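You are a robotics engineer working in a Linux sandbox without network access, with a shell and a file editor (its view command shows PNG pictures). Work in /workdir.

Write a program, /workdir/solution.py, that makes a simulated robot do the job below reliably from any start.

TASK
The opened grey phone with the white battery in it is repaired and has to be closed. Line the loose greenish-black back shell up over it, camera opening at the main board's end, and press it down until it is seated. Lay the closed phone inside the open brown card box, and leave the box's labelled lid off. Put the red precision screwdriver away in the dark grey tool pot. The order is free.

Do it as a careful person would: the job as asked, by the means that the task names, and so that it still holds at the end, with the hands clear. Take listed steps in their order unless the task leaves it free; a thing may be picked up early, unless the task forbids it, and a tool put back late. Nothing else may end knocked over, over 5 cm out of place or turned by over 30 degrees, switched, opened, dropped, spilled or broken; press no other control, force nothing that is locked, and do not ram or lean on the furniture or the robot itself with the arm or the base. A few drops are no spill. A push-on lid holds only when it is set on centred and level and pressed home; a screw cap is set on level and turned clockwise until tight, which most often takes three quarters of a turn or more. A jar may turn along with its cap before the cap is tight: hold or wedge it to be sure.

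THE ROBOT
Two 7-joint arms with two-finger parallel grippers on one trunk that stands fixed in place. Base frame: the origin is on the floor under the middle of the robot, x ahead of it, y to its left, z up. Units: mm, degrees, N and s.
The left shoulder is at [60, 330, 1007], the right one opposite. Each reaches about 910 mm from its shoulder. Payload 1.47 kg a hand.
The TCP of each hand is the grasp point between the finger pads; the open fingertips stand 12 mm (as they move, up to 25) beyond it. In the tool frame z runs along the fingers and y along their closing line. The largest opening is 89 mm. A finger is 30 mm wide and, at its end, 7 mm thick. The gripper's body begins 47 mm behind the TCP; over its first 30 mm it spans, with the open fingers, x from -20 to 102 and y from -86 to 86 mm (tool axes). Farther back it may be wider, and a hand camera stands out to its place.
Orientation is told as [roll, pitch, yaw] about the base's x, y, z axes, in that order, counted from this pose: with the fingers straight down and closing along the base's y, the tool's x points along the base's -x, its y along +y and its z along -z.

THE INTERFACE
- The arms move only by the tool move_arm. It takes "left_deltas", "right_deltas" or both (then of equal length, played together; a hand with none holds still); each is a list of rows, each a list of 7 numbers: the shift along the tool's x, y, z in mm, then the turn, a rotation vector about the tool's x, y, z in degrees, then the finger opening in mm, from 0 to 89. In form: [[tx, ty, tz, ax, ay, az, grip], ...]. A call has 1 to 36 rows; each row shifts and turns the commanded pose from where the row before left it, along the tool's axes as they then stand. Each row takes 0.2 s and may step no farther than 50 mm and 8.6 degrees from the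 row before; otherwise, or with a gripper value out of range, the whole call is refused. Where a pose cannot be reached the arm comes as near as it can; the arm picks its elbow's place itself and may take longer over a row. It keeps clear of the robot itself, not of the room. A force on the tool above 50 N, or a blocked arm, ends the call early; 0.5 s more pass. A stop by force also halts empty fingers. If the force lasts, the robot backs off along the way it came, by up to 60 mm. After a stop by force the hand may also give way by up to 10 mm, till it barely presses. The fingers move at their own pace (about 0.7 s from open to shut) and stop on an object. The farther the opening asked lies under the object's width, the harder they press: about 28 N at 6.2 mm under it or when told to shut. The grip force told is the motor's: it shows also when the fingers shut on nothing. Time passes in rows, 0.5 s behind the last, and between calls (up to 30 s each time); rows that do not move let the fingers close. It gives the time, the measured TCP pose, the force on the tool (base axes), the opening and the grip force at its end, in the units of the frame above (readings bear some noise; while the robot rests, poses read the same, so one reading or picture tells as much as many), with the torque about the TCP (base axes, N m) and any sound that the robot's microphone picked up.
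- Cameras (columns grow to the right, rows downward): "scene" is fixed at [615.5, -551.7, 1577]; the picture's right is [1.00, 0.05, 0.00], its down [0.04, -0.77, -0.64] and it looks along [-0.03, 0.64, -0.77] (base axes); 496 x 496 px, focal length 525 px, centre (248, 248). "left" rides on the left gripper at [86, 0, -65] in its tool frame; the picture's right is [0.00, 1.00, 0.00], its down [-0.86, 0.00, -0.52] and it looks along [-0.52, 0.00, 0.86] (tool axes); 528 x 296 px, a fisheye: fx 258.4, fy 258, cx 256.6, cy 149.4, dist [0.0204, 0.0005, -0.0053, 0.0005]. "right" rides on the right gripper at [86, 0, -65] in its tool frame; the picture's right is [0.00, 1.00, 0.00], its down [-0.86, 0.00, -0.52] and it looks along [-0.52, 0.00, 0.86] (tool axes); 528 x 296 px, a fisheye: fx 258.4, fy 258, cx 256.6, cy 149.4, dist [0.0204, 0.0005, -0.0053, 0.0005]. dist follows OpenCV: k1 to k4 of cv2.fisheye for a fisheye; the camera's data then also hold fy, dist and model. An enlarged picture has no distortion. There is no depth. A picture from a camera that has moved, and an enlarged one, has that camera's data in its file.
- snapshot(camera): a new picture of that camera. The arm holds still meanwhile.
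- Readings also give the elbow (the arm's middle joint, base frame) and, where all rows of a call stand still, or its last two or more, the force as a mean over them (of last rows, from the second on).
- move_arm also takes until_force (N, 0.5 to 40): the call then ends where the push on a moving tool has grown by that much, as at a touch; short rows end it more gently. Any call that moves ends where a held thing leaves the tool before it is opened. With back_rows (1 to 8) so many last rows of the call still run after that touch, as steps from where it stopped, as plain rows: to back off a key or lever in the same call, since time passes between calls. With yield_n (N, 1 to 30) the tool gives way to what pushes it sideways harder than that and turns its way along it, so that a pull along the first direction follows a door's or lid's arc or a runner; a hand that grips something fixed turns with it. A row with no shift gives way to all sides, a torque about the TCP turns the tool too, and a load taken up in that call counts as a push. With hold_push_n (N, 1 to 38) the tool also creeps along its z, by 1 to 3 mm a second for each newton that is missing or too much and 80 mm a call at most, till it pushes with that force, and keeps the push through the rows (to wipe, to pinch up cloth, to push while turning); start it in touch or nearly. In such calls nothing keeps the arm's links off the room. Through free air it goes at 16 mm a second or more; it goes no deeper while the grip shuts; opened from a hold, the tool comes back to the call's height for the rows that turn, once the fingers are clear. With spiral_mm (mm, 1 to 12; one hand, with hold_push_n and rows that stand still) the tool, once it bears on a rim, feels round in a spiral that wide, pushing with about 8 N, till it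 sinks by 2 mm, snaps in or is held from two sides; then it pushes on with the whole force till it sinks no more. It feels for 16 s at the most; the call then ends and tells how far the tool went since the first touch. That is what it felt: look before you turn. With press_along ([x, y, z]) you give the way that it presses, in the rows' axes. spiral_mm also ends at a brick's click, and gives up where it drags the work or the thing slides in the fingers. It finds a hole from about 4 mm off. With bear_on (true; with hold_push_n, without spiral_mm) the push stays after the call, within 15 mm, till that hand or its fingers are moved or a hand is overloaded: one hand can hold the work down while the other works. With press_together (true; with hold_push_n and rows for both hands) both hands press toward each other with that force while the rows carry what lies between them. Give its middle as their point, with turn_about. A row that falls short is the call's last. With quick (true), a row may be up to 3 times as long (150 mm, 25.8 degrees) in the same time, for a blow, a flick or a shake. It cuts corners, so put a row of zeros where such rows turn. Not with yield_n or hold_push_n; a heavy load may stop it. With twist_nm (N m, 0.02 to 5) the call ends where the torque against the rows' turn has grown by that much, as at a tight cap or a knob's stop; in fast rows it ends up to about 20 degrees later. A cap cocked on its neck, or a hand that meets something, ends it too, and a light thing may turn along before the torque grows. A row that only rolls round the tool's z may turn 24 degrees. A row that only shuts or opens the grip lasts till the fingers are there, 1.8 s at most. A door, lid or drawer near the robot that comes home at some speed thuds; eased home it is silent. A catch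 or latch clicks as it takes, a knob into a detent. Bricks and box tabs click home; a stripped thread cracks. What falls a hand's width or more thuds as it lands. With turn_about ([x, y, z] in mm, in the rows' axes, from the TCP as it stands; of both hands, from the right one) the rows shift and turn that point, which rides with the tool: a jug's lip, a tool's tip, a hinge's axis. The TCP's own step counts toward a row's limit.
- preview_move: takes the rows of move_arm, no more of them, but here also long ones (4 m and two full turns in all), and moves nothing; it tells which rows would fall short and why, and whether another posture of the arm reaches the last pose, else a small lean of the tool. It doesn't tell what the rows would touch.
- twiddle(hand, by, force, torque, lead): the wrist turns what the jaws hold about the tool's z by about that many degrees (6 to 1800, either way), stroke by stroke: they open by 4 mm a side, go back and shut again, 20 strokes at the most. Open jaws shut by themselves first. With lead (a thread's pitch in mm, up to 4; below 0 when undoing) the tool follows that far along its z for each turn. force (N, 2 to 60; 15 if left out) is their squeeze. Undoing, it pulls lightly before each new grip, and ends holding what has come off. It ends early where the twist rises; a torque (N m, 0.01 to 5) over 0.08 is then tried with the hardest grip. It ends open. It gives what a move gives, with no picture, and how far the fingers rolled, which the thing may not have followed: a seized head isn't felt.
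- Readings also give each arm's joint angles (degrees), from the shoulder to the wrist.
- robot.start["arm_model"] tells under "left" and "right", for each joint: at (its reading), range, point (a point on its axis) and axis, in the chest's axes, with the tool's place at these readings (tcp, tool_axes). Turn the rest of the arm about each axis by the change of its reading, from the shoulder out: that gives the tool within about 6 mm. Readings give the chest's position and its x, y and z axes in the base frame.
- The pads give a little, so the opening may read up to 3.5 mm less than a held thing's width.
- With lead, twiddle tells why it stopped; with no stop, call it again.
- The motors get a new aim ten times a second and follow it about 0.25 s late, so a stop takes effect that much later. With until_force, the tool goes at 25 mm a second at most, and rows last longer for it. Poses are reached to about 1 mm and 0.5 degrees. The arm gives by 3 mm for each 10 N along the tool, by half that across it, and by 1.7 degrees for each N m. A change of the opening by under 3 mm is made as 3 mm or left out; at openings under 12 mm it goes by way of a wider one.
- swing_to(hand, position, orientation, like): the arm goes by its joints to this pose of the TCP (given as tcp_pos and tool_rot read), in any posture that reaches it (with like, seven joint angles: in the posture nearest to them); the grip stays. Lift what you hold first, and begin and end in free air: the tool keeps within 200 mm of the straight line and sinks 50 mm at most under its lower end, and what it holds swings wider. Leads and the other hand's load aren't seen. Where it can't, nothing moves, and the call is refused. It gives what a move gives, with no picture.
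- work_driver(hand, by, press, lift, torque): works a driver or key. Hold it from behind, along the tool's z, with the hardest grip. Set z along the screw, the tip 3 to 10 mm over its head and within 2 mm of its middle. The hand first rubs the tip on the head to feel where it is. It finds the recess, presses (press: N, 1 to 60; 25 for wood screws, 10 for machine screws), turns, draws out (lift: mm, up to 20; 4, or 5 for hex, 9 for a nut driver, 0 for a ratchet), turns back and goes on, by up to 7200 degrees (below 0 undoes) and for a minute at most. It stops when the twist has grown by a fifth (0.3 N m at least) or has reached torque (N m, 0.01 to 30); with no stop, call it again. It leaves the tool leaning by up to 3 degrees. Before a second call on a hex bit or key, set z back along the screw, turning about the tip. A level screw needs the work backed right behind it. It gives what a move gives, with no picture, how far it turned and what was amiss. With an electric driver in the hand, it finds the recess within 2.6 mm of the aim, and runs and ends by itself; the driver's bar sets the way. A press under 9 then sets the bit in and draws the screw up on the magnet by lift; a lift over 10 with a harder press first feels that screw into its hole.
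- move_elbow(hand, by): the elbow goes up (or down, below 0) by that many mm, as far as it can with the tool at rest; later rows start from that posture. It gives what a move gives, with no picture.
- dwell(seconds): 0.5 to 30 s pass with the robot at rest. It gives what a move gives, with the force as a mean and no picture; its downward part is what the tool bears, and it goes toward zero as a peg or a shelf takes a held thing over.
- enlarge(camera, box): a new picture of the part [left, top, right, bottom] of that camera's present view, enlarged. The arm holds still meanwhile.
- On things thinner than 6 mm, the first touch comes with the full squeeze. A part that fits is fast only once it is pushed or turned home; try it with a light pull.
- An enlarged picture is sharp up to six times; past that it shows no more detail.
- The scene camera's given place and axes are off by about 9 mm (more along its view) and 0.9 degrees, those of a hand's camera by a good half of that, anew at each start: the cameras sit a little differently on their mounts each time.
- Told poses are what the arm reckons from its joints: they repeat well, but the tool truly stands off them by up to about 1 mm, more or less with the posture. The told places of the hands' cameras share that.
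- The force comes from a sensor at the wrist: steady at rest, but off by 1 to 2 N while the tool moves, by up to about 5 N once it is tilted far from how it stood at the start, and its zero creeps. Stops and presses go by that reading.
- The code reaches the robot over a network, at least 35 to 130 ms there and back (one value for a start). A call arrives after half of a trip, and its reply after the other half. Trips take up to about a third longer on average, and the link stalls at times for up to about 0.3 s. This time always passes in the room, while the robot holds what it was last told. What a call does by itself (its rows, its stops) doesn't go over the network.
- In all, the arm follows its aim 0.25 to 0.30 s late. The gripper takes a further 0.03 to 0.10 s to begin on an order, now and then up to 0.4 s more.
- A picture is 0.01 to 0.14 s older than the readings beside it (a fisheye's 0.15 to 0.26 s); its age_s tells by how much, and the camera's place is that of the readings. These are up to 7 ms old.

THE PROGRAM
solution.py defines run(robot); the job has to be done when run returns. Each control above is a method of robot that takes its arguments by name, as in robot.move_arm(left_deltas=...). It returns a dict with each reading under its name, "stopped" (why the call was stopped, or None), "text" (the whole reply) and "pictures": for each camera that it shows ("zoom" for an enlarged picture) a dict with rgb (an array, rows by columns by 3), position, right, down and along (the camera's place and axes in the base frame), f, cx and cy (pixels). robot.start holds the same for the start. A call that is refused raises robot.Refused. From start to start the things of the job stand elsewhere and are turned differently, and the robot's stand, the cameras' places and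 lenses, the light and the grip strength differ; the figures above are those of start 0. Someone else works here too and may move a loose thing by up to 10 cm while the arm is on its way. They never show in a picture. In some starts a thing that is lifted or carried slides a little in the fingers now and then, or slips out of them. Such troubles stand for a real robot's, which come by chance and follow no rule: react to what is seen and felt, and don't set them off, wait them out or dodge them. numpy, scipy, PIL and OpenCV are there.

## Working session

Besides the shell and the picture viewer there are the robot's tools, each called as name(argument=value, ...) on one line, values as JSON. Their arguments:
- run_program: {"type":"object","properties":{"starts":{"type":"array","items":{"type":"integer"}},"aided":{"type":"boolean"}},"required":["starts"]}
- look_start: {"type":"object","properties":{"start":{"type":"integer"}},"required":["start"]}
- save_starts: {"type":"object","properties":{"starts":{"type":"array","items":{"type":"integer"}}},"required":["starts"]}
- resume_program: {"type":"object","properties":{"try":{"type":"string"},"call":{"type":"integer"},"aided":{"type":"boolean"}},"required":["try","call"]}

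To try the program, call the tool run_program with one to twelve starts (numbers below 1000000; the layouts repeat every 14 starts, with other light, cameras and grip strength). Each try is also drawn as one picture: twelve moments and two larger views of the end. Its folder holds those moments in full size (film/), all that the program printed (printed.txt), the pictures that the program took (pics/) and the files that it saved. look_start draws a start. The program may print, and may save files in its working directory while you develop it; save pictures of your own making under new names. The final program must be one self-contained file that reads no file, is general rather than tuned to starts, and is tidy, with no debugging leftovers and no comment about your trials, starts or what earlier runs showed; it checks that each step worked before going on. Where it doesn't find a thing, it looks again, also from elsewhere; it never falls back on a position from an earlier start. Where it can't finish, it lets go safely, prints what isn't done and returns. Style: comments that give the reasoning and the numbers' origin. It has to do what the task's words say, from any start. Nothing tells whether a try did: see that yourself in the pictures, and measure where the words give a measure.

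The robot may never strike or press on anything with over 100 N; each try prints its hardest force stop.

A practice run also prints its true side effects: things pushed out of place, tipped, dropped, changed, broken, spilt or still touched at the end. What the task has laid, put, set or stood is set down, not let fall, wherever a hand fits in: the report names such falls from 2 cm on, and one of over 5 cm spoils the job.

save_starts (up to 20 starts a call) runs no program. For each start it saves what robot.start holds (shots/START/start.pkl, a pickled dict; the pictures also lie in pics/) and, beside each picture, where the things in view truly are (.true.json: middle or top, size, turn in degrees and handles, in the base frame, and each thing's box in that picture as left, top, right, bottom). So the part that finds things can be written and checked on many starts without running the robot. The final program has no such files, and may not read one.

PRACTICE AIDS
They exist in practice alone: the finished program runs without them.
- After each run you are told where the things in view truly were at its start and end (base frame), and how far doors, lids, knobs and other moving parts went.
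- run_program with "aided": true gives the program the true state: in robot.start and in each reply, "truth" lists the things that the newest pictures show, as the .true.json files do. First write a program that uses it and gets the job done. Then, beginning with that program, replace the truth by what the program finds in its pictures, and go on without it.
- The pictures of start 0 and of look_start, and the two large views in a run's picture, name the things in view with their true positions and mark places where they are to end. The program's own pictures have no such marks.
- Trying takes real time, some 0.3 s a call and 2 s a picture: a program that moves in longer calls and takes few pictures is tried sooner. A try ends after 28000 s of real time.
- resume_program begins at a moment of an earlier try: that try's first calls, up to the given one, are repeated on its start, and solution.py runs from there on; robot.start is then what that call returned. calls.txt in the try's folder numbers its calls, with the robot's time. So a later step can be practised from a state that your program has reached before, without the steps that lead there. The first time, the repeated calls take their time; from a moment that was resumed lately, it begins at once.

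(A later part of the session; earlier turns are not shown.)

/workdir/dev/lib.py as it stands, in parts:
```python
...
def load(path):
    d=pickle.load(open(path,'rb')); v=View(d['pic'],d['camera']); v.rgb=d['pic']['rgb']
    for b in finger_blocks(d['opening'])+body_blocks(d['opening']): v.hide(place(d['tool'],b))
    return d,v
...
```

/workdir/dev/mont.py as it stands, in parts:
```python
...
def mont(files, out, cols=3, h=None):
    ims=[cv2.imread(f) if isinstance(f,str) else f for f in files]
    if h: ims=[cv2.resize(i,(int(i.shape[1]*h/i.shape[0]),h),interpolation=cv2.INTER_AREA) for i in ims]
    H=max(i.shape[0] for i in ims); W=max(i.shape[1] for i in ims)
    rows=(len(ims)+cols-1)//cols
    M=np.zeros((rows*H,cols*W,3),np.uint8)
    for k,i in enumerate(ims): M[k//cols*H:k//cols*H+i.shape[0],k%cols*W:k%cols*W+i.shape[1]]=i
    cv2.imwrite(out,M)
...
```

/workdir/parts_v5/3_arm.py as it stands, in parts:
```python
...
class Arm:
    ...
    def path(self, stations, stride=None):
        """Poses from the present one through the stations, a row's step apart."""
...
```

run_program(starts=[100,101,102,103,104,105,106,107,108,109,110,111])

```text
start 100: the program ran to its end; ended at 281 s after 133 calls; force stops 0; side effects: none; picture: runs/025_start100/film.png
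truly, at the start (base frame, mm): opened grey phone middle [815.0, -79.0, 753.0], turned -90.0 degrees; brown card job box top [534.0, -79.0, 752.0], turned -81.0 degrees; red precision screwdriver middle [644.0, -121.0, 754.0], turned 0.0 degrees; grey tool pot middle [853.0, 157.0, 790.0], turned -126.0 degrees; brown card job box middle [534.0, -79.0, 767.0], turned -81.0 degrees; black back shell middle [690.0, -220.0, 754.0], turned -90.0 degrees; blue bottle cap middle [838.0, 329.0, 1061.0], turned -50.0 degrees
truly, at the end (base frame, mm): opened grey phone middle [534.0, -77.0, 757.0], turned 8.0 degrees; brown card job box top [534.0, -80.0, 752.0], turned -81.0 degrees; red precision screwdriver middle [855.0, 160.0, 796.0], turned -163.0 degrees; grey tool pot middle [853.0, 157.0, 790.0], turned -126.0 degrees; brown card job box lid middle [630.0, 450.0, 758.0], turned -90.0 degrees
truly, parts that move: grey phone power key slides from 0 (shut) to 1 (open) mm: -0 at the start, -0 to -0 on the way, -0 at the end; black phone power key slides from 0 (shut) to 1 (open) mm: -0 at the start, -0 to -0 on the way, -0 at the end; watch bracelet end turns from 0 (shut) to 100 (open) degrees: -0 at the start, -0 to -0 on the way, -0 at the end; clear swing hood turns from 0 (shut) to 72 (open) degrees: -0 at the start, -0 to -0 on the way, -0 at the end
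Done: close the phone.
Done: lay the closed phone in the box.
Trouble (put the screwdriver in the pot): the screwdriver has left the fingers.
Done: put the screwdriver in the pot.

start 101: the program ran to its end; ended at 257 s after 125 calls; force stops 0; side effects: none; picture: runs/025_start101/film.png
truly, at the start (base frame, mm): opened grey phone middle [765.0, -79.0, 753.0], turned -90.0 degrees; brown card job box top [609.0, 73.0, 752.0], turned -136.0 degrees; red precision screwdriver middle [594.0, -121.0, 754.0], turned 0.0 degrees; grey tool pot middle [869.0, 178.0, 790.0], turned 83.0 degrees; black back shell middle [640.0, -220.0, 754.0], turned -90.0 degrees; brown card job box middle [609.0, 73.0, 767.0], turned -136.0 degrees; blue bottle cap middle [788.0, 329.0, 1061.0], turned -50.0 degrees; loudspeaker module middle [701.0, -99.0, 755.0], turned -90.0 degrees; brown card job box lid middle [580.0, 450.0, 758.0], turned -90.0 degrees; large water bottle middle [788.0, 329.0, 907.0], turned -50.0 degrees
truly, at the end (base frame, mm): opened grey phone middle [611.0, 76.0, 757.0], turned -46.0 degrees; brown card job box top [608.0, 74.0, 752.0], turned -136.0 degrees; red precision screwdriver middle [871.0, 173.0, 796.0], turned 127.0 degrees; grey tool pot middle [870.0, 178.0, 790.0], turned 83.0 degrees; brown card job box lid middle [580.0, 450.0, 758.0], turned -90.0 degrees; blue bottle cap middle [788.0, 329.0, 1061.0], turned -50.0 degrees; large water bottle middle [788.0, 329.0, 907.0], turned -50.0 degrees
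truly, parts that move: grey phone power key slides from 0 (shut) to 1 (open) mm: -0 at the start, -0 to -0 on the way, -0 at the end; black phone power key slides from 0 (shut) to 1 (open) mm: -0 at the start, -0 to -0 on the way, -0 at the end; watch bracelet end turns from 0 (shut) to 100 (open) degrees: -0 at the start, -0 to -0 on the way, -0 at the end; clear swing hood turns from 0 (shut) to 72 (open) degrees: -0 at the start, -0 to -0 on the way, -0 at the end
Done: close the phone.
Done: lay the closed phone in the box.
Done: put the screwdriver in the pot.

start 102: the program ran to its end; ended at 222 s after 102 calls; force stops 0; side effects: none; picture: runs/025_start102/film.png
truly, at the start (base frame, mm): opened grey phone middle [765.0, -129.0, 753.0], turned -90.0 degrees; brown card job box top [514.0, 94.0, 752.0], turned 84.0 degrees; red precision screwdriver middle [594.0, -171.0, 754.0], turned 0.0 degrees; grey tool pot middle [762.0, 96.0, 790.0], turned 156.0 degrees; brown card job box middle [514.0, 94.0, 767.0], turned 84.0 degrees
truly, at the end (base frame, mm): opened grey phone middle [515.0, 97.0, 757.0], turned -7.0 degrees; brown card job box top [515.0, 94.0, 752.0], turned 84.0 degrees; red precision screwdriver middle [765.0, 95.0, 796.0], turned 61.0 degrees; grey tool pot middle [762.0, 96.0, 790.0], turned 156.0 degrees; brown card job box lid middle [580.0, 400.0, 758.0], turned -90.0 degrees; blue bottle cap middle [788.0, 279.0, 1061.0], turned -50.0 degrees
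truly, parts that move: grey phone power key slides from 0 (shut) to 1 (open) mm: -0 at the start, -0 to -0 on the way, -0 at the end; black phone power key slides from 0 (shut) to 1 (open) mm: -0 at the start, -0 to -0 on the way, -0 at the end; clear swing hood turns from 0 (shut) to 72 (open) degrees: -0 at the start, -0 to -0 on the way, -0 at the end
Done: close the phone.
Done: lay the closed phone in the box.
Done: put the screwdriver in the pot.

start 103: the program ran to its end; ended at 228 s after 106 calls; force stops 0; side effects: none; picture: runs/025_start103/film.png
truly, at the start (base frame, mm): opened grey phone middle [765.0, -79.0, 753.0], turned -90.0 degrees; brown card job box top [565.0, 93.0, 752.0], turned -61.0 degrees; red precision screwdriver middle [594.0, -121.0, 754.0], turned 0.0 degrees; grey tool pot middle [753.0, 131.0, 790.0], turned 176.0 degrees; black back shell middle [640.0, -220.0, 754.0], turned -90.0 degrees; brown card job box middle [565.0, 93.0, 767.0], turned -61.0 degrees
truly, at the end (base frame, mm): opened grey phone middle [571.0, 83.0, 757.0], turned 29.0 degrees; brown card job box top [565.0, 93.0, 752.0], turned -61.0 degrees; red precision screwdriver middle [757.0, 125.0, 796.0], turned -62.0 degrees; grey tool pot middle [753.0, 131.0, 790.0], turned 176.0 degrees; brown card job box lid middle [580.0, 450.0, 758.0], turned -90.0 degrees; blue bottle cap middle [788.0, 329.0, 1061.0], turned -50.0 degrees; large water bottle middle [788.0, 329.0, 907.0], turned -50.0 degrees
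truly, parts that move: grey phone power key slides from 0 (shut) to 1 (open) mm: -0 at the start, -0 to -0 on the way, -0 at the end; black phone power key slides from 0 (shut) to 1 (open) mm: -0 at the start, -0 to -0 on the way, -0 at the end; clear swing hood turns from 0 (shut) to 72 (open) degrees: -0 at the start, -0 to -0 on the way, -0 at the end
Done: close the phone.
Done: lay the closed phone in the box.
Done: put the screwdriver in the pot.

start 104: the program ran to its end; ended at 221 s after 104 calls; force stops 0; side effects: none; picture: runs/025_start104/film.png
truly, at the start (base frame, mm): opened grey phone middle [765.0, -79.0, 753.0], turned -90.0 degrees; brown card job box top [515.0, 224.0, 752.0], turned 173.0 degrees; red precision screwdriver middle [594.0, -121.0, 754.0], turned 0.0 degrees; grey tool pot middle [784.0, 199.0, 790.0], turned -19.0 degrees; black back shell middle [640.0, -220.0, 754.0], turned -90.0 degrees; brown card job box middle [515.0, 224.0, 767.0], turned 173.0 degrees; loudspeaker module middle [701.0, -99.0, 755.0], turned -90.0 degrees
truly, at the end (base frame, mm): opened grey phone middle [516.0, 224.0, 757.0], turned -97.0 degrees; brown card job box top [514.0, 225.0, 752.0], turned 172.0 degrees; red precision screwdriver middle [786.0, 195.0, 796.0], turned -46.0 degrees; grey tool pot middle [783.0, 198.0, 790.0], turned -19.0 degrees; brown card job box lid middle [580.0, 450.0, 758.0], turned -90.0 degrees; blue bottle cap middle [788.0, 329.0, 1061.0], turned -50.0 degrees; black back shell middle [516.0, 224.0, 759.0], turned -97.0 degrees; brown card job box middle [514.0, 225.0, 767.0], turned 172.0 degrees; black main board middle [566.0, 218.0, 759.0], turned -97.0 degrees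; large water bottle middle [788.0, 329.0, 907.0], turned -50.0 degrees
truly, parts that move: grey phone power key slides from 0 (shut) to 1 (open) mm: -0 at the start, -0 to -0 on the way, -0 at the end; black phone power key slides from 0 (shut) to 1 (open) mm: -0 at the start, -0 to -0 on the way, -0 at the end
Done: close the phone.
Done: lay the closed phone in the box.
Done: put the screwdriver in the pot.

start 105: the program ran to its end; ended at 210 s after 102 calls; force stops 0; side effects: none; picture: runs/025_start105/film.png
truly, at the start (base frame, mm): opened grey phone middle [765.0, -129.0, 753.0], turned -90.0 degrees; brown card job box top [555.0, 185.0, 752.0], turned -96.0 degrees; red precision screwdriver middle [594.0, -171.0, 754.0], turned 0.0 degrees; grey tool pot middle [822.0, 124.0, 790.0], turned 20.0 degrees; brown card job box middle [555.0, 185.0, 767.0], turned -96.0 degrees; blue bottle cap middle [788.0, 279.0, 1061.0], turned -50.0 degrees
truly, at the end (base frame, mm): opened grey phone middle [555.0, 187.0, 757.0], turned -8.0 degrees; brown card job box top [556.0, 183.0, 752.0], turned -96.0 degrees; red precision screwdriver middle [826.0, 123.0, 796.0], turned 80.0 degrees; grey tool pot middle [823.0, 124.0, 790.0], turned 20.0 degrees; brown card job box lid middle [580.0, 400.0, 758.0], turned -90.0 degrees; blue bottle cap middle [788.0, 279.0, 1061.0], turned -50.0 degrees; black main board middle [562.0, 236.0, 759.0], turned -8.0 degrees
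truly, parts that move: grey phone power key slides from 0 (shut) to 1 (open) mm: -0 at the start, -0 to -0 on the way, -0 at the end; black phone power key slides from 0 (shut) to 1 (open) mm: -0 at the start, -0 to -0 on the way, -0 at the end; clear swing hood turns from 0 (shut) to 72 (open) degrees: -0 at the start, -0 to -0 on the way, -0 at the end
Done: close the phone.
Done: lay the closed phone in the box.
Done: put the screwdriver in the pot.

start 106: the program ran to its end; ended at 252 s after 117 calls; force stops 0; side effects: none; picture: runs/025_start106/film.png
truly, at the start (base frame, mm): opened grey phone middle [765.0, -79.0, 753.0], turned -90.0 degrees; brown card job box top [548.0, 266.0, 752.0], turned 1.0 degrees; red precision screwdriver middle [594.0, -121.0, 754.0], turned 0.0 degrees; grey tool pot middle [905.0, 324.0, 790.0], turned -13.0 degrees; black back shell middle [640.0, -220.0, 754.0], turned -90.0 degrees; brown card job box middle [548.0, 266.0, 767.0], turned 1.0 degrees; loudspeaker module middle [701.0, -99.0, 755.0], turned -90.0 degrees
truly, at the end (base frame, mm): opened grey phone middle [551.0, 266.0, 757.0], turned -89.0 degrees; brown card job box top [548.0, 267.0, 752.0], turned 1.0 degrees; red precision screwdriver middle [909.0, 324.0, 796.0], turned -82.0 degrees; grey tool pot middle [905.0, 321.0, 790.0], turned -11.0 degrees; brown card job box lid middle [580.0, 450.0, 758.0], turned -90.0 degrees; blue bottle cap middle [788.0, 329.0, 1061.0], turned -50.0 degrees; white phone battery middle [537.0, 265.0, 759.0], turned -89.0 degrees; black back shell middle [551.0, 266.0, 759.0], turned -88.0 degrees; brown card job box middle [548.0, 267.0, 767.0], turned 1.0 degrees; black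 main board middle [601.0, 267.0, 759.0], turned -89.0 degrees; large water bottle middle [788.0, 329.0, 907.0], turned -50.0 degrees
truly, parts that move: grey phone power key slides from 0 (shut) to 1 (open) mm: -0 at the start, -0 to -0 on the way, -0 at the end; black phone power key slides from 0 (shut) to 1 (open) mm: -0 at the start, -0 to -0 on the way, -0 at the end; clear swing hood turns from 0 (shut) to 72 (open) degrees: -0 at the start, -0 to -0 on the way, -0 at the end; watch bracelet end turns from 0 (shut) to 100 (open) degrees: -0 at the start, -0 to -0 on the way, -0 at the end
Done: close the phone.
Done: lay the closed phone in the box.
Done: put the screwdriver in the pot.

start 107: the program ran to its end; ended at 260 s after 127 calls; force stops 0; side effects: none; picture: runs/025_start107/film.png
truly, at the start (base frame, mm): opened grey phone middle [815.0, -79.0, 753.0], turned -90.0 degrees; brown card job box top [685.0, 171.0, 752.0], turned 78.0 degrees; red precision screwdriver middle [644.0, -121.0, 754.0], turned 0.0 degrees; grey tool pot middle [918.0, 175.0, 790.0], turned -92.0 degrees; black back shell middle [690.0, -220.0, 754.0], turned -90.0 degrees
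truly, at the end (base frame, mm): opened grey phone middle [685.0, 172.0, 757.0], turned -12.0 degrees; brown card job box top [685.0, 169.0, 752.0], turned 78.0 degrees; red precision screwdriver middle [920.0, 174.0, 796.0], turned 66.0 degrees; grey tool pot middle [919.0, 175.0, 790.0], turned -92.0 degrees; brown card job box lid middle [630.0, 450.0, 758.0], turned -90.0 degrees; blue bottle cap middle [838.0, 329.0, 1061.0], turned -50.0 degrees
truly, parts that move: grey phone power key slides from 0 (shut) to 1 (open) mm: -0 at the start, -0 to -0 on the way, -0 at the end; black phone power key slides from 0 (shut) to 1 (open) mm: -0 at the start, -0 to -0 on the way, -0 at the end; watch bracelet end turns from 0 (shut) to 100 (open) degrees: -0 at the start, -0 to -0 on the way, -0 at the end; clear swing hood turns from 0 (shut) to 72 (open) degrees: -0 at the start, -0 to -0 on the way, -0 at the end
Done: close the phone.
Done: lay the closed phone in the box.
Done: put the screwdriver in the pot.

start 108: the program ran to its end; ended at 255 s after 117 calls; force stops 0; side effects: none; picture: runs/025_start108/film.png
truly, at the start (base frame, mm): opened grey phone middle [765.0, -79.0, 753.0], turned -90.0 degrees; brown card job box top [635.0, 72.0, 752.0], turned 41.0 degrees; red precision screwdriver middle [594.0, -121.0, 754.0], turned 0.0 degrees; grey tool pot middle [903.0, 297.0, 790.0], turned 76.0 degrees; blue bottle cap middle [788.0, 329.0, 1061.0], turned -50.0 degrees; black back shell middle [640.0, -220.0, 754.0], turned -90.0 degrees; brown card job box middle [635.0, 72.0, 767.0], turned 41.0 degrees; brown card job box lid middle [580.0, 450.0, 758.0], turned -90.0 degrees; large water bottle middle [788.0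, 329.0, 907.0], turned -50.0 degrees; loudspeaker module middle [701.0, -99.0, 755.0], turned -90.0 degrees
truly, at the end (base frame, mm): opened grey phone middle [637.0, 76.0, 757.0], turned -49.0 degrees; brown card job box top [634.0, 72.0, 752.0], turned 41.0 degrees; red precision screwdriver middle [902.0, 298.0, 796.0], turned 176.0 degrees; grey tool pot middle [904.0, 294.0, 790.0], turned 77.0 degrees; brown card job box lid middle [580.0, 450.0, 758.0], turned -90.0 degrees; blue bottle cap middle [788.0, 329.0, 1061.0], turned -50.0 degrees; large water bottle middle [788.0, 329.0, 907.0], turned -50.0 degrees
truly, parts that move: grey phone power key slides from 0 (shut) to 1 (open) mm: -0 at the start, -0 to -0 on the way, -0 at the end; black phone power key slides from 0 (shut) to 1 (open) mm: -0 at the start, -0 to -0 on the way, -0 at the end; watch bracelet end turns from 0 (shut) to 100 (open) degrees: -0 at the start, -0 to -0 on the way, -0 at the end; clear swing hood turns from 0 (shut) to 72 (open) degrees: -0 at the start, -0 to -0 on the way, -0 at the end
Done: close the phone.
Done: lay the closed phone in the box.
Done: put the screwdriver in the pot.

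start 109: the program ran to its end; ended at 226 s after 109 calls; force stops 0; side effects: none; picture: runs/025_start109/film.png
truly, at the start (base frame, mm): opened grey phone middle [765.0, -129.0, 753.0], turned -90.0 degrees; brown card job box top [619.0, 100.0, 752.0], turned 89.0 degrees; red precision screwdriver middle [594.0, -171.0, 754.0], turned 0.0 degrees; grey tool pot middle [804.0, 170.0, 790.0], turned 4.0 degrees; brown card job box middle [619.0, 100.0, 767.0], turned 89.0 degrees; blue bottle cap middle [788.0, 279.0, 1061.0], turned -50.0 degrees
truly, at the end (base frame, mm): opened grey phone middle [619.0, 102.0, 757.0], turned -1.0 degrees; brown card job box top [619.0, 100.0, 752.0], turned 89.0 degrees; red precision screwdriver middle [800.0, 171.0, 796.0], turned 151.0 degrees; grey tool pot middle [803.0, 169.0, 790.0], turned 4.0 degrees; brown card job box lid middle [580.0, 400.0, 758.0], turned -90.0 degrees; blue bottle cap middle [788.0, 279.0, 1061.0], turned -50.0 degrees
truly, parts that move: grey phone power key slides from 0 (shut) to 1 (open) mm: -0 at the start, -0 to -0 on the way, -0 at the end; black phone power key slides from 0 (shut) to 1 (open) mm: -0 at the start, -0 to -0 on the way, -0 at the end; clear swing hood turns from 0 (shut) to 72 (open) degrees: -0 at the start, -0 to -0 on the way, -0 at the end; watch bracelet end turns from 0 (shut) to 100 (open) degrees: -0 at the start, -0 to -0 on the way, -0 at the end
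Done: close the phone.
Done: lay the closed phone in the box.
Done: put the screwdriver in the pot.

start 110: the program ran to its end; ended at 215 s after 104 calls; force stops 0; side effects: none; picture: runs/025_start110/film.png
truly, at the start (base frame, mm): opened grey phone middle [715.0, -79.0, 753.0], turned -90.0 degrees; brown card job box top [495.0, 34.0, 752.0], turned 17.0 degrees; red precision screwdriver middle [544.0, -121.0, 754.0], turned 0.0 degrees; grey tool pot middle [697.0, 138.0, 790.0], turned -108.0 degrees; black back shell middle [590.0, -220.0, 754.0], turned -90.0 degrees; brown card job box middle [495.0, 34.0, 767.0], turned 17.0 degrees; loudspeaker module middle [651.0, -99.0, 755.0], turned -90.0 degrees; blue bottle cap middle [738.0, 329.0, 1061.0], turned -50.0 degrees; white phone battery middle [701.0, -79.0, 755.0], turned -90.0 degrees
truly, at the end (base frame, mm): opened grey phone middle [497.0, 36.0, 757.0], turned -72.0 degrees; brown card job box top [494.0, 35.0, 752.0], turned 17.0 degrees; red precision screwdriver middle [694.0, 143.0, 796.0], turned -165.0 degrees; grey tool pot middle [697.0, 138.0, 790.0], turned -108.0 degrees; brown card job box lid middle [530.0, 450.0, 758.0], turned -90.0 degrees; large water bottle middle [738.0, 329.0, 907.0], turned -50.0 degrees
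truly, parts that move: clear swing hood turns from 0 (shut) to 72 (open) degrees: -0 at the start, -0 to -0 on the way, -0 at the end; grey phone power key slides from 0 (shut) to 1 (open) mm: -0 at the start, -0 to -0 on the way, -0 at the end; black phone power key slides from 0 (shut) to 1 (open) mm: -0 at the start, -0 to -0 on the way, -0 at the end; watch bracelet end turns from 0 (shut) to 100 (open) degrees: -0 at the start, -0 to -0 on the way, -0 at the end
Done: close the phone.
Done: lay the closed phone in the box.
Done: put the screwdriver in the pot.

start 111: the program ran to its end; ended at 227 s after 106 calls; force stops 0; side effects: none; picture: runs/025_start111/film.png
truly, at the start (base frame, mm): opened grey phone middle [765.0, -79.0, 753.0], turned -90.0 degrees; brown card job box top [484.0, 141.0, 752.0], turned -94.0 degrees; red precision screwdriver middle [594.0, -121.0, 754.0], turned 0.0 degrees; grey tool pot middle [767.0, 216.0, 790.0], turned -171.0 degrees; black back shell middle [640.0, -220.0, 754.0], turned -90.0 degrees; brown card job box middle [484.0, 141.0, 767.0], turned -94.0 degrees; loudspeaker module middle [701.0, -99.0, 755.0], turned -90.0 degrees
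truly, at the end (base frame, mm): opened grey phone middle [486.0, 144.0, 757.0], turned -4.0 degrees; brown card job box top [485.0, 140.0, 752.0], turned -93.0 degrees; red precision screwdriver middle [768.0, 218.0, 796.0], turned 119.0 degrees; grey tool pot middle [767.0, 217.0, 790.0], turned -171.0 degrees; brown card job box lid middle [580.0, 450.0, 758.0], turned -90.0 degrees; blue bottle cap middle [788.0, 329.0, 1061.0], turned -50.0 degrees; black main board middle [489.0, 194.0, 759.0], turned -4.0 degrees; large water bottle middle [788.0, 329.0, 907.0], turned -50.0 degrees
truly, parts that move: grey phone power key slides from 0 (shut) to 1 (open) mm: -0 at the start, -0 to -0 on the way, -0 at the end; black phone power key slides from 0 (shut) to 1 (open) mm: -0 at the start, -0 to -0 on the way, -0 at the end
Done: close the phone.
Done: lay the closed phone in the box.
Done: put the screwdriver in the pot.
```

View /workdir/runs/025_start103/film.png

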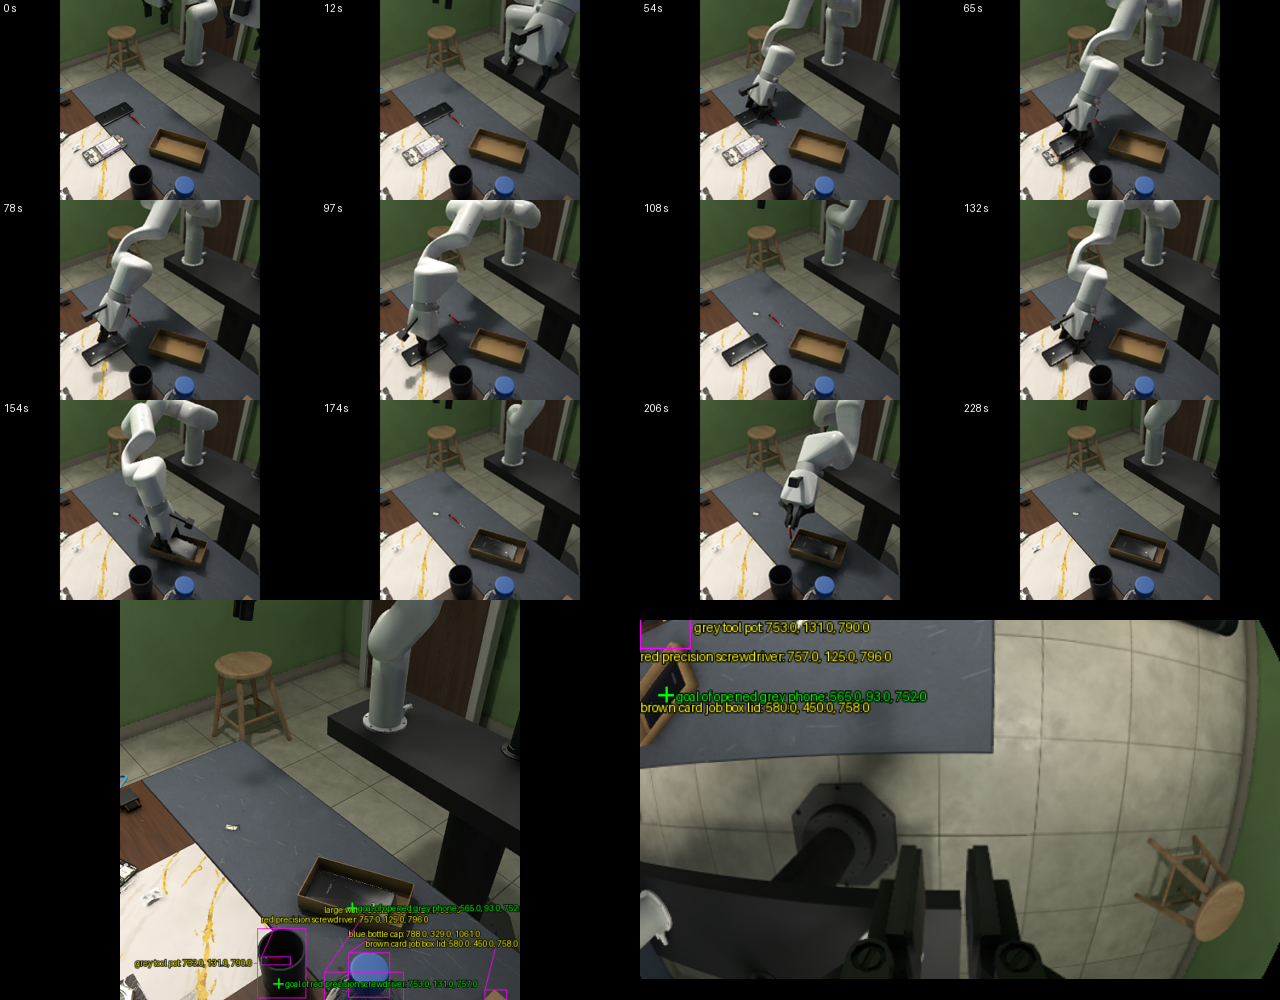

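```bash
cd /workdir && ls runs/025_start103/film runs/025_start103/pics | head -70 | tr '\n' ' '; for d in runs/025_*; do echo -n "$d snap:$(grep -c -i snap $d/calls.txt) "; done; echo; sed -n '40,48p' runs/025_start103/calls.txt | cut -c1-250
```

```text
runs/025_start103/film: 00_0s.png 01_12s.png 02_54s.png 03_65s.png 04_78s.png 05_97s.png 06_108s.png 07_132s.png 08_154s.png 09_174s.png 10_206s.png 11_228s.png  runs/025_start103/pics: 000_left.json 000_left.png 000_right.json 000_right.png 000_scene.json 000_scene.png 005_zoom.json 005_zoom.png 006_zoom.json 006_zoom.png 010_zoom.json 010_zoom.png 011_zoom.json 011_zoom.png 014_zoom.json 014_zoom.png 020_zoom.json 020_zoom.png 024_zoom.json 024_zoom.png 027_zoom.json 027_zoom.png 031_zoom.json 031_zoom.png 037_zoom.json 037_zoom.png 065_zoom.json 065_zoom.png 069_zoom.json 069_zoom.png 072_zoom.json 072_zoom.png 078_zoom.json 078_zoom.png 081_zoom.json 081_zoom.png 085_zoom.json 085_zoom.png 088_zoom.json 088_zoom.png 092_zoom.json 092_zoom.png 098_zoom.json 098_zoom.png 099_zoom.json 099_zoom.png 102_zoom.json 102_zoom.png 106_zoom.json 106_zoom.png 109_zoom.json 109_zoom.png 114_zoom.json 114_zoom.png 120_zoom.json runs/025_start100 snap:0 runs/025_start101 snap:0 runs/025_start102 snap:0 runs/025_start103 snap:0 runs/025_start104 snap:0 runs/025_start105 snap:0 runs/025_start106 snap:0 runs/025_start107 snap:0 runs/025_start108 snap:0 runs/025_start109 snap:0 runs/025_start110 snap:0 runs/025_start111 snap:0 
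40 92.8 s move_arm
41 94.1 s move_arm
42 95.3 s move_arm
43 96.5 s move_arm
44 97.8 s move_arm
45 99.0 s move_arm
46 100.2 s move_arm
47 102.1 s move_arm
48 103.9 s move_arm
```

```bash
cd /workdir && cat > dev/ends.py <<'E'
import sys,glob,json,cv2,numpy as np,re
sys.path.insert(0,'/workdir/dev'); from mont import mont
ims=[]
for d in sorted(glob.glob(f'/workdir/runs/{sys.argv[1]}_start*')):
    z=sorted(glob.glob(d+'/pics/*_zoom.png'))
    # the look into the box: camera about 200-260 mm over the bench, looking down, last such one with much card in it
    best=None
    for f in z:
        j=json.load(open(f[:-3]+'json')); im=cv2.imread(f)
        if 930<j['position'][2]<1060 and j['along'][2]<-.9:
            b,g,r=im.astype(float).transpose(2,0,1)+10
            if ((g/b>1.25)&(r/g>1.1)&(r*b/g/g<.95)).mean()>.02: best=im
    tiles=[cv2.resize(i,(250,250),interpolation=cv2.INTER_AREA) for i in ([best if best is not None else np.zeros((9,9,3),np.uint8),cv2.imread(z[-1])])]
    t=(255*(np.hstack(tiles)/255.)**.75).astype(np.uint8); cv2.putText(t,d.split('start')[1],(4,20),0,.7,(0,0,255),2); ims.append(t)
mont(ims,'/tmp/m.png',3)
E
python3 dev/ends.py 025
```

```text
(no output)
```

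View /tmp/m.png

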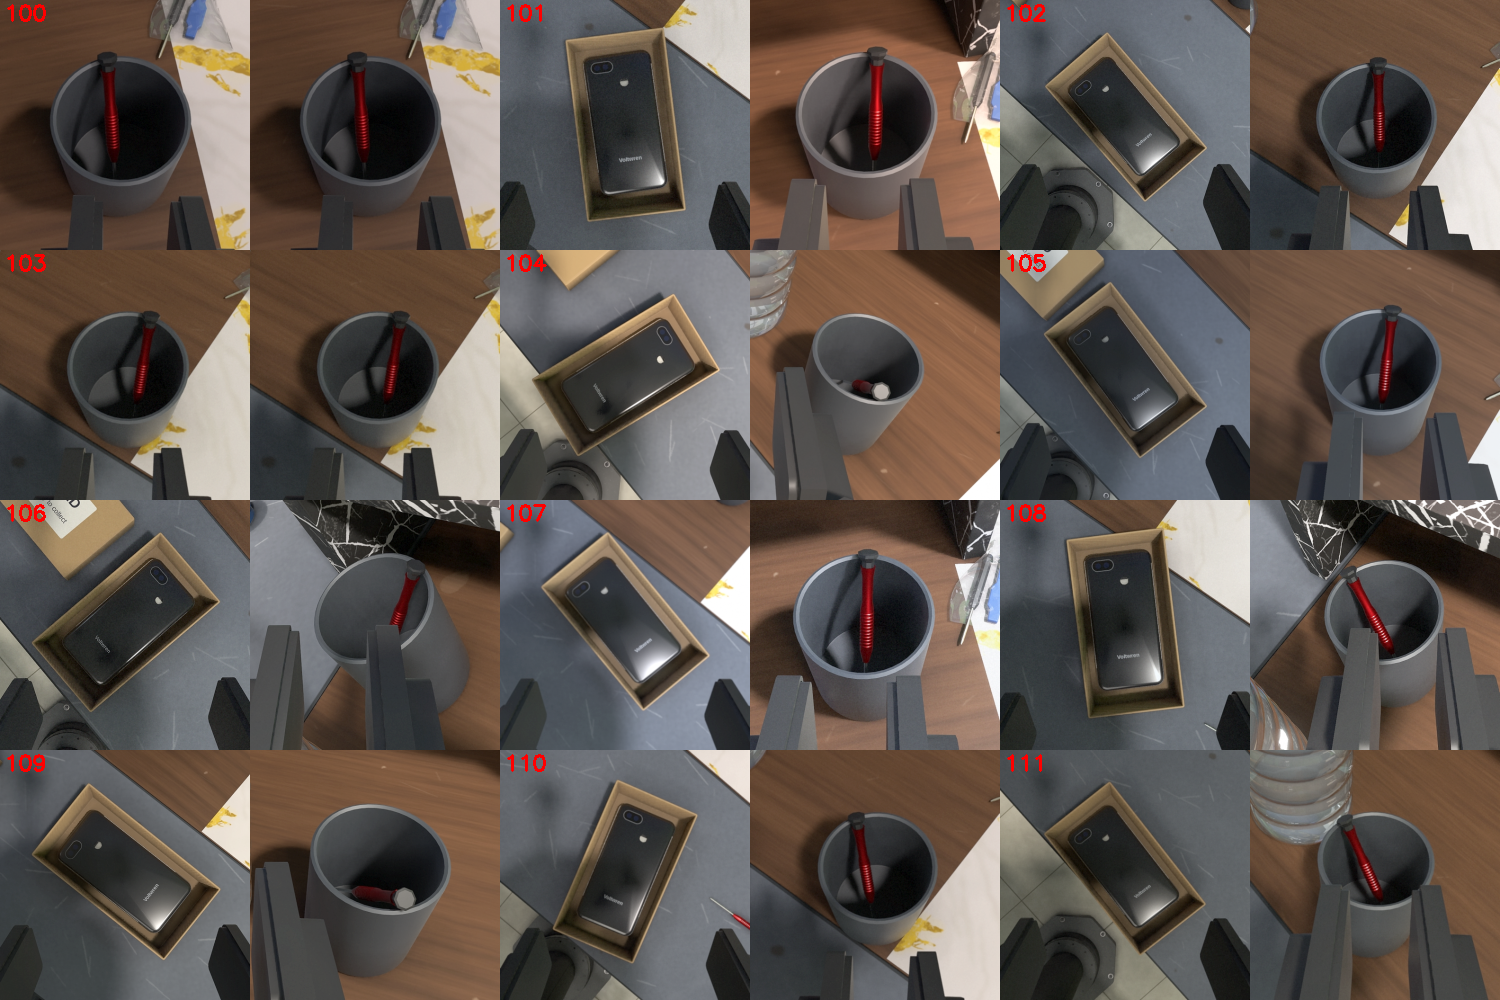

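```bash
cd /workdir; sed -i "s/if 930<j\['position'\]\[2\]<1060 and j\['along'\]\[2\]<-.9:/if 930<j['position'][2]<1060 and j['along'][2]<-.9 and j['position'][0]<740 and f not in z[-3:]:/" dev/ends.py && python3 dev/ends.py 025 && python3 -c "
import cv2,numpy as np
m=cv2.imread('/tmp/m.png'); cv2.imwrite('/tmp/m2.png',np.hstack([m[:250,:250],m[250:500,:250]]))"
```

```text
(no output)
```

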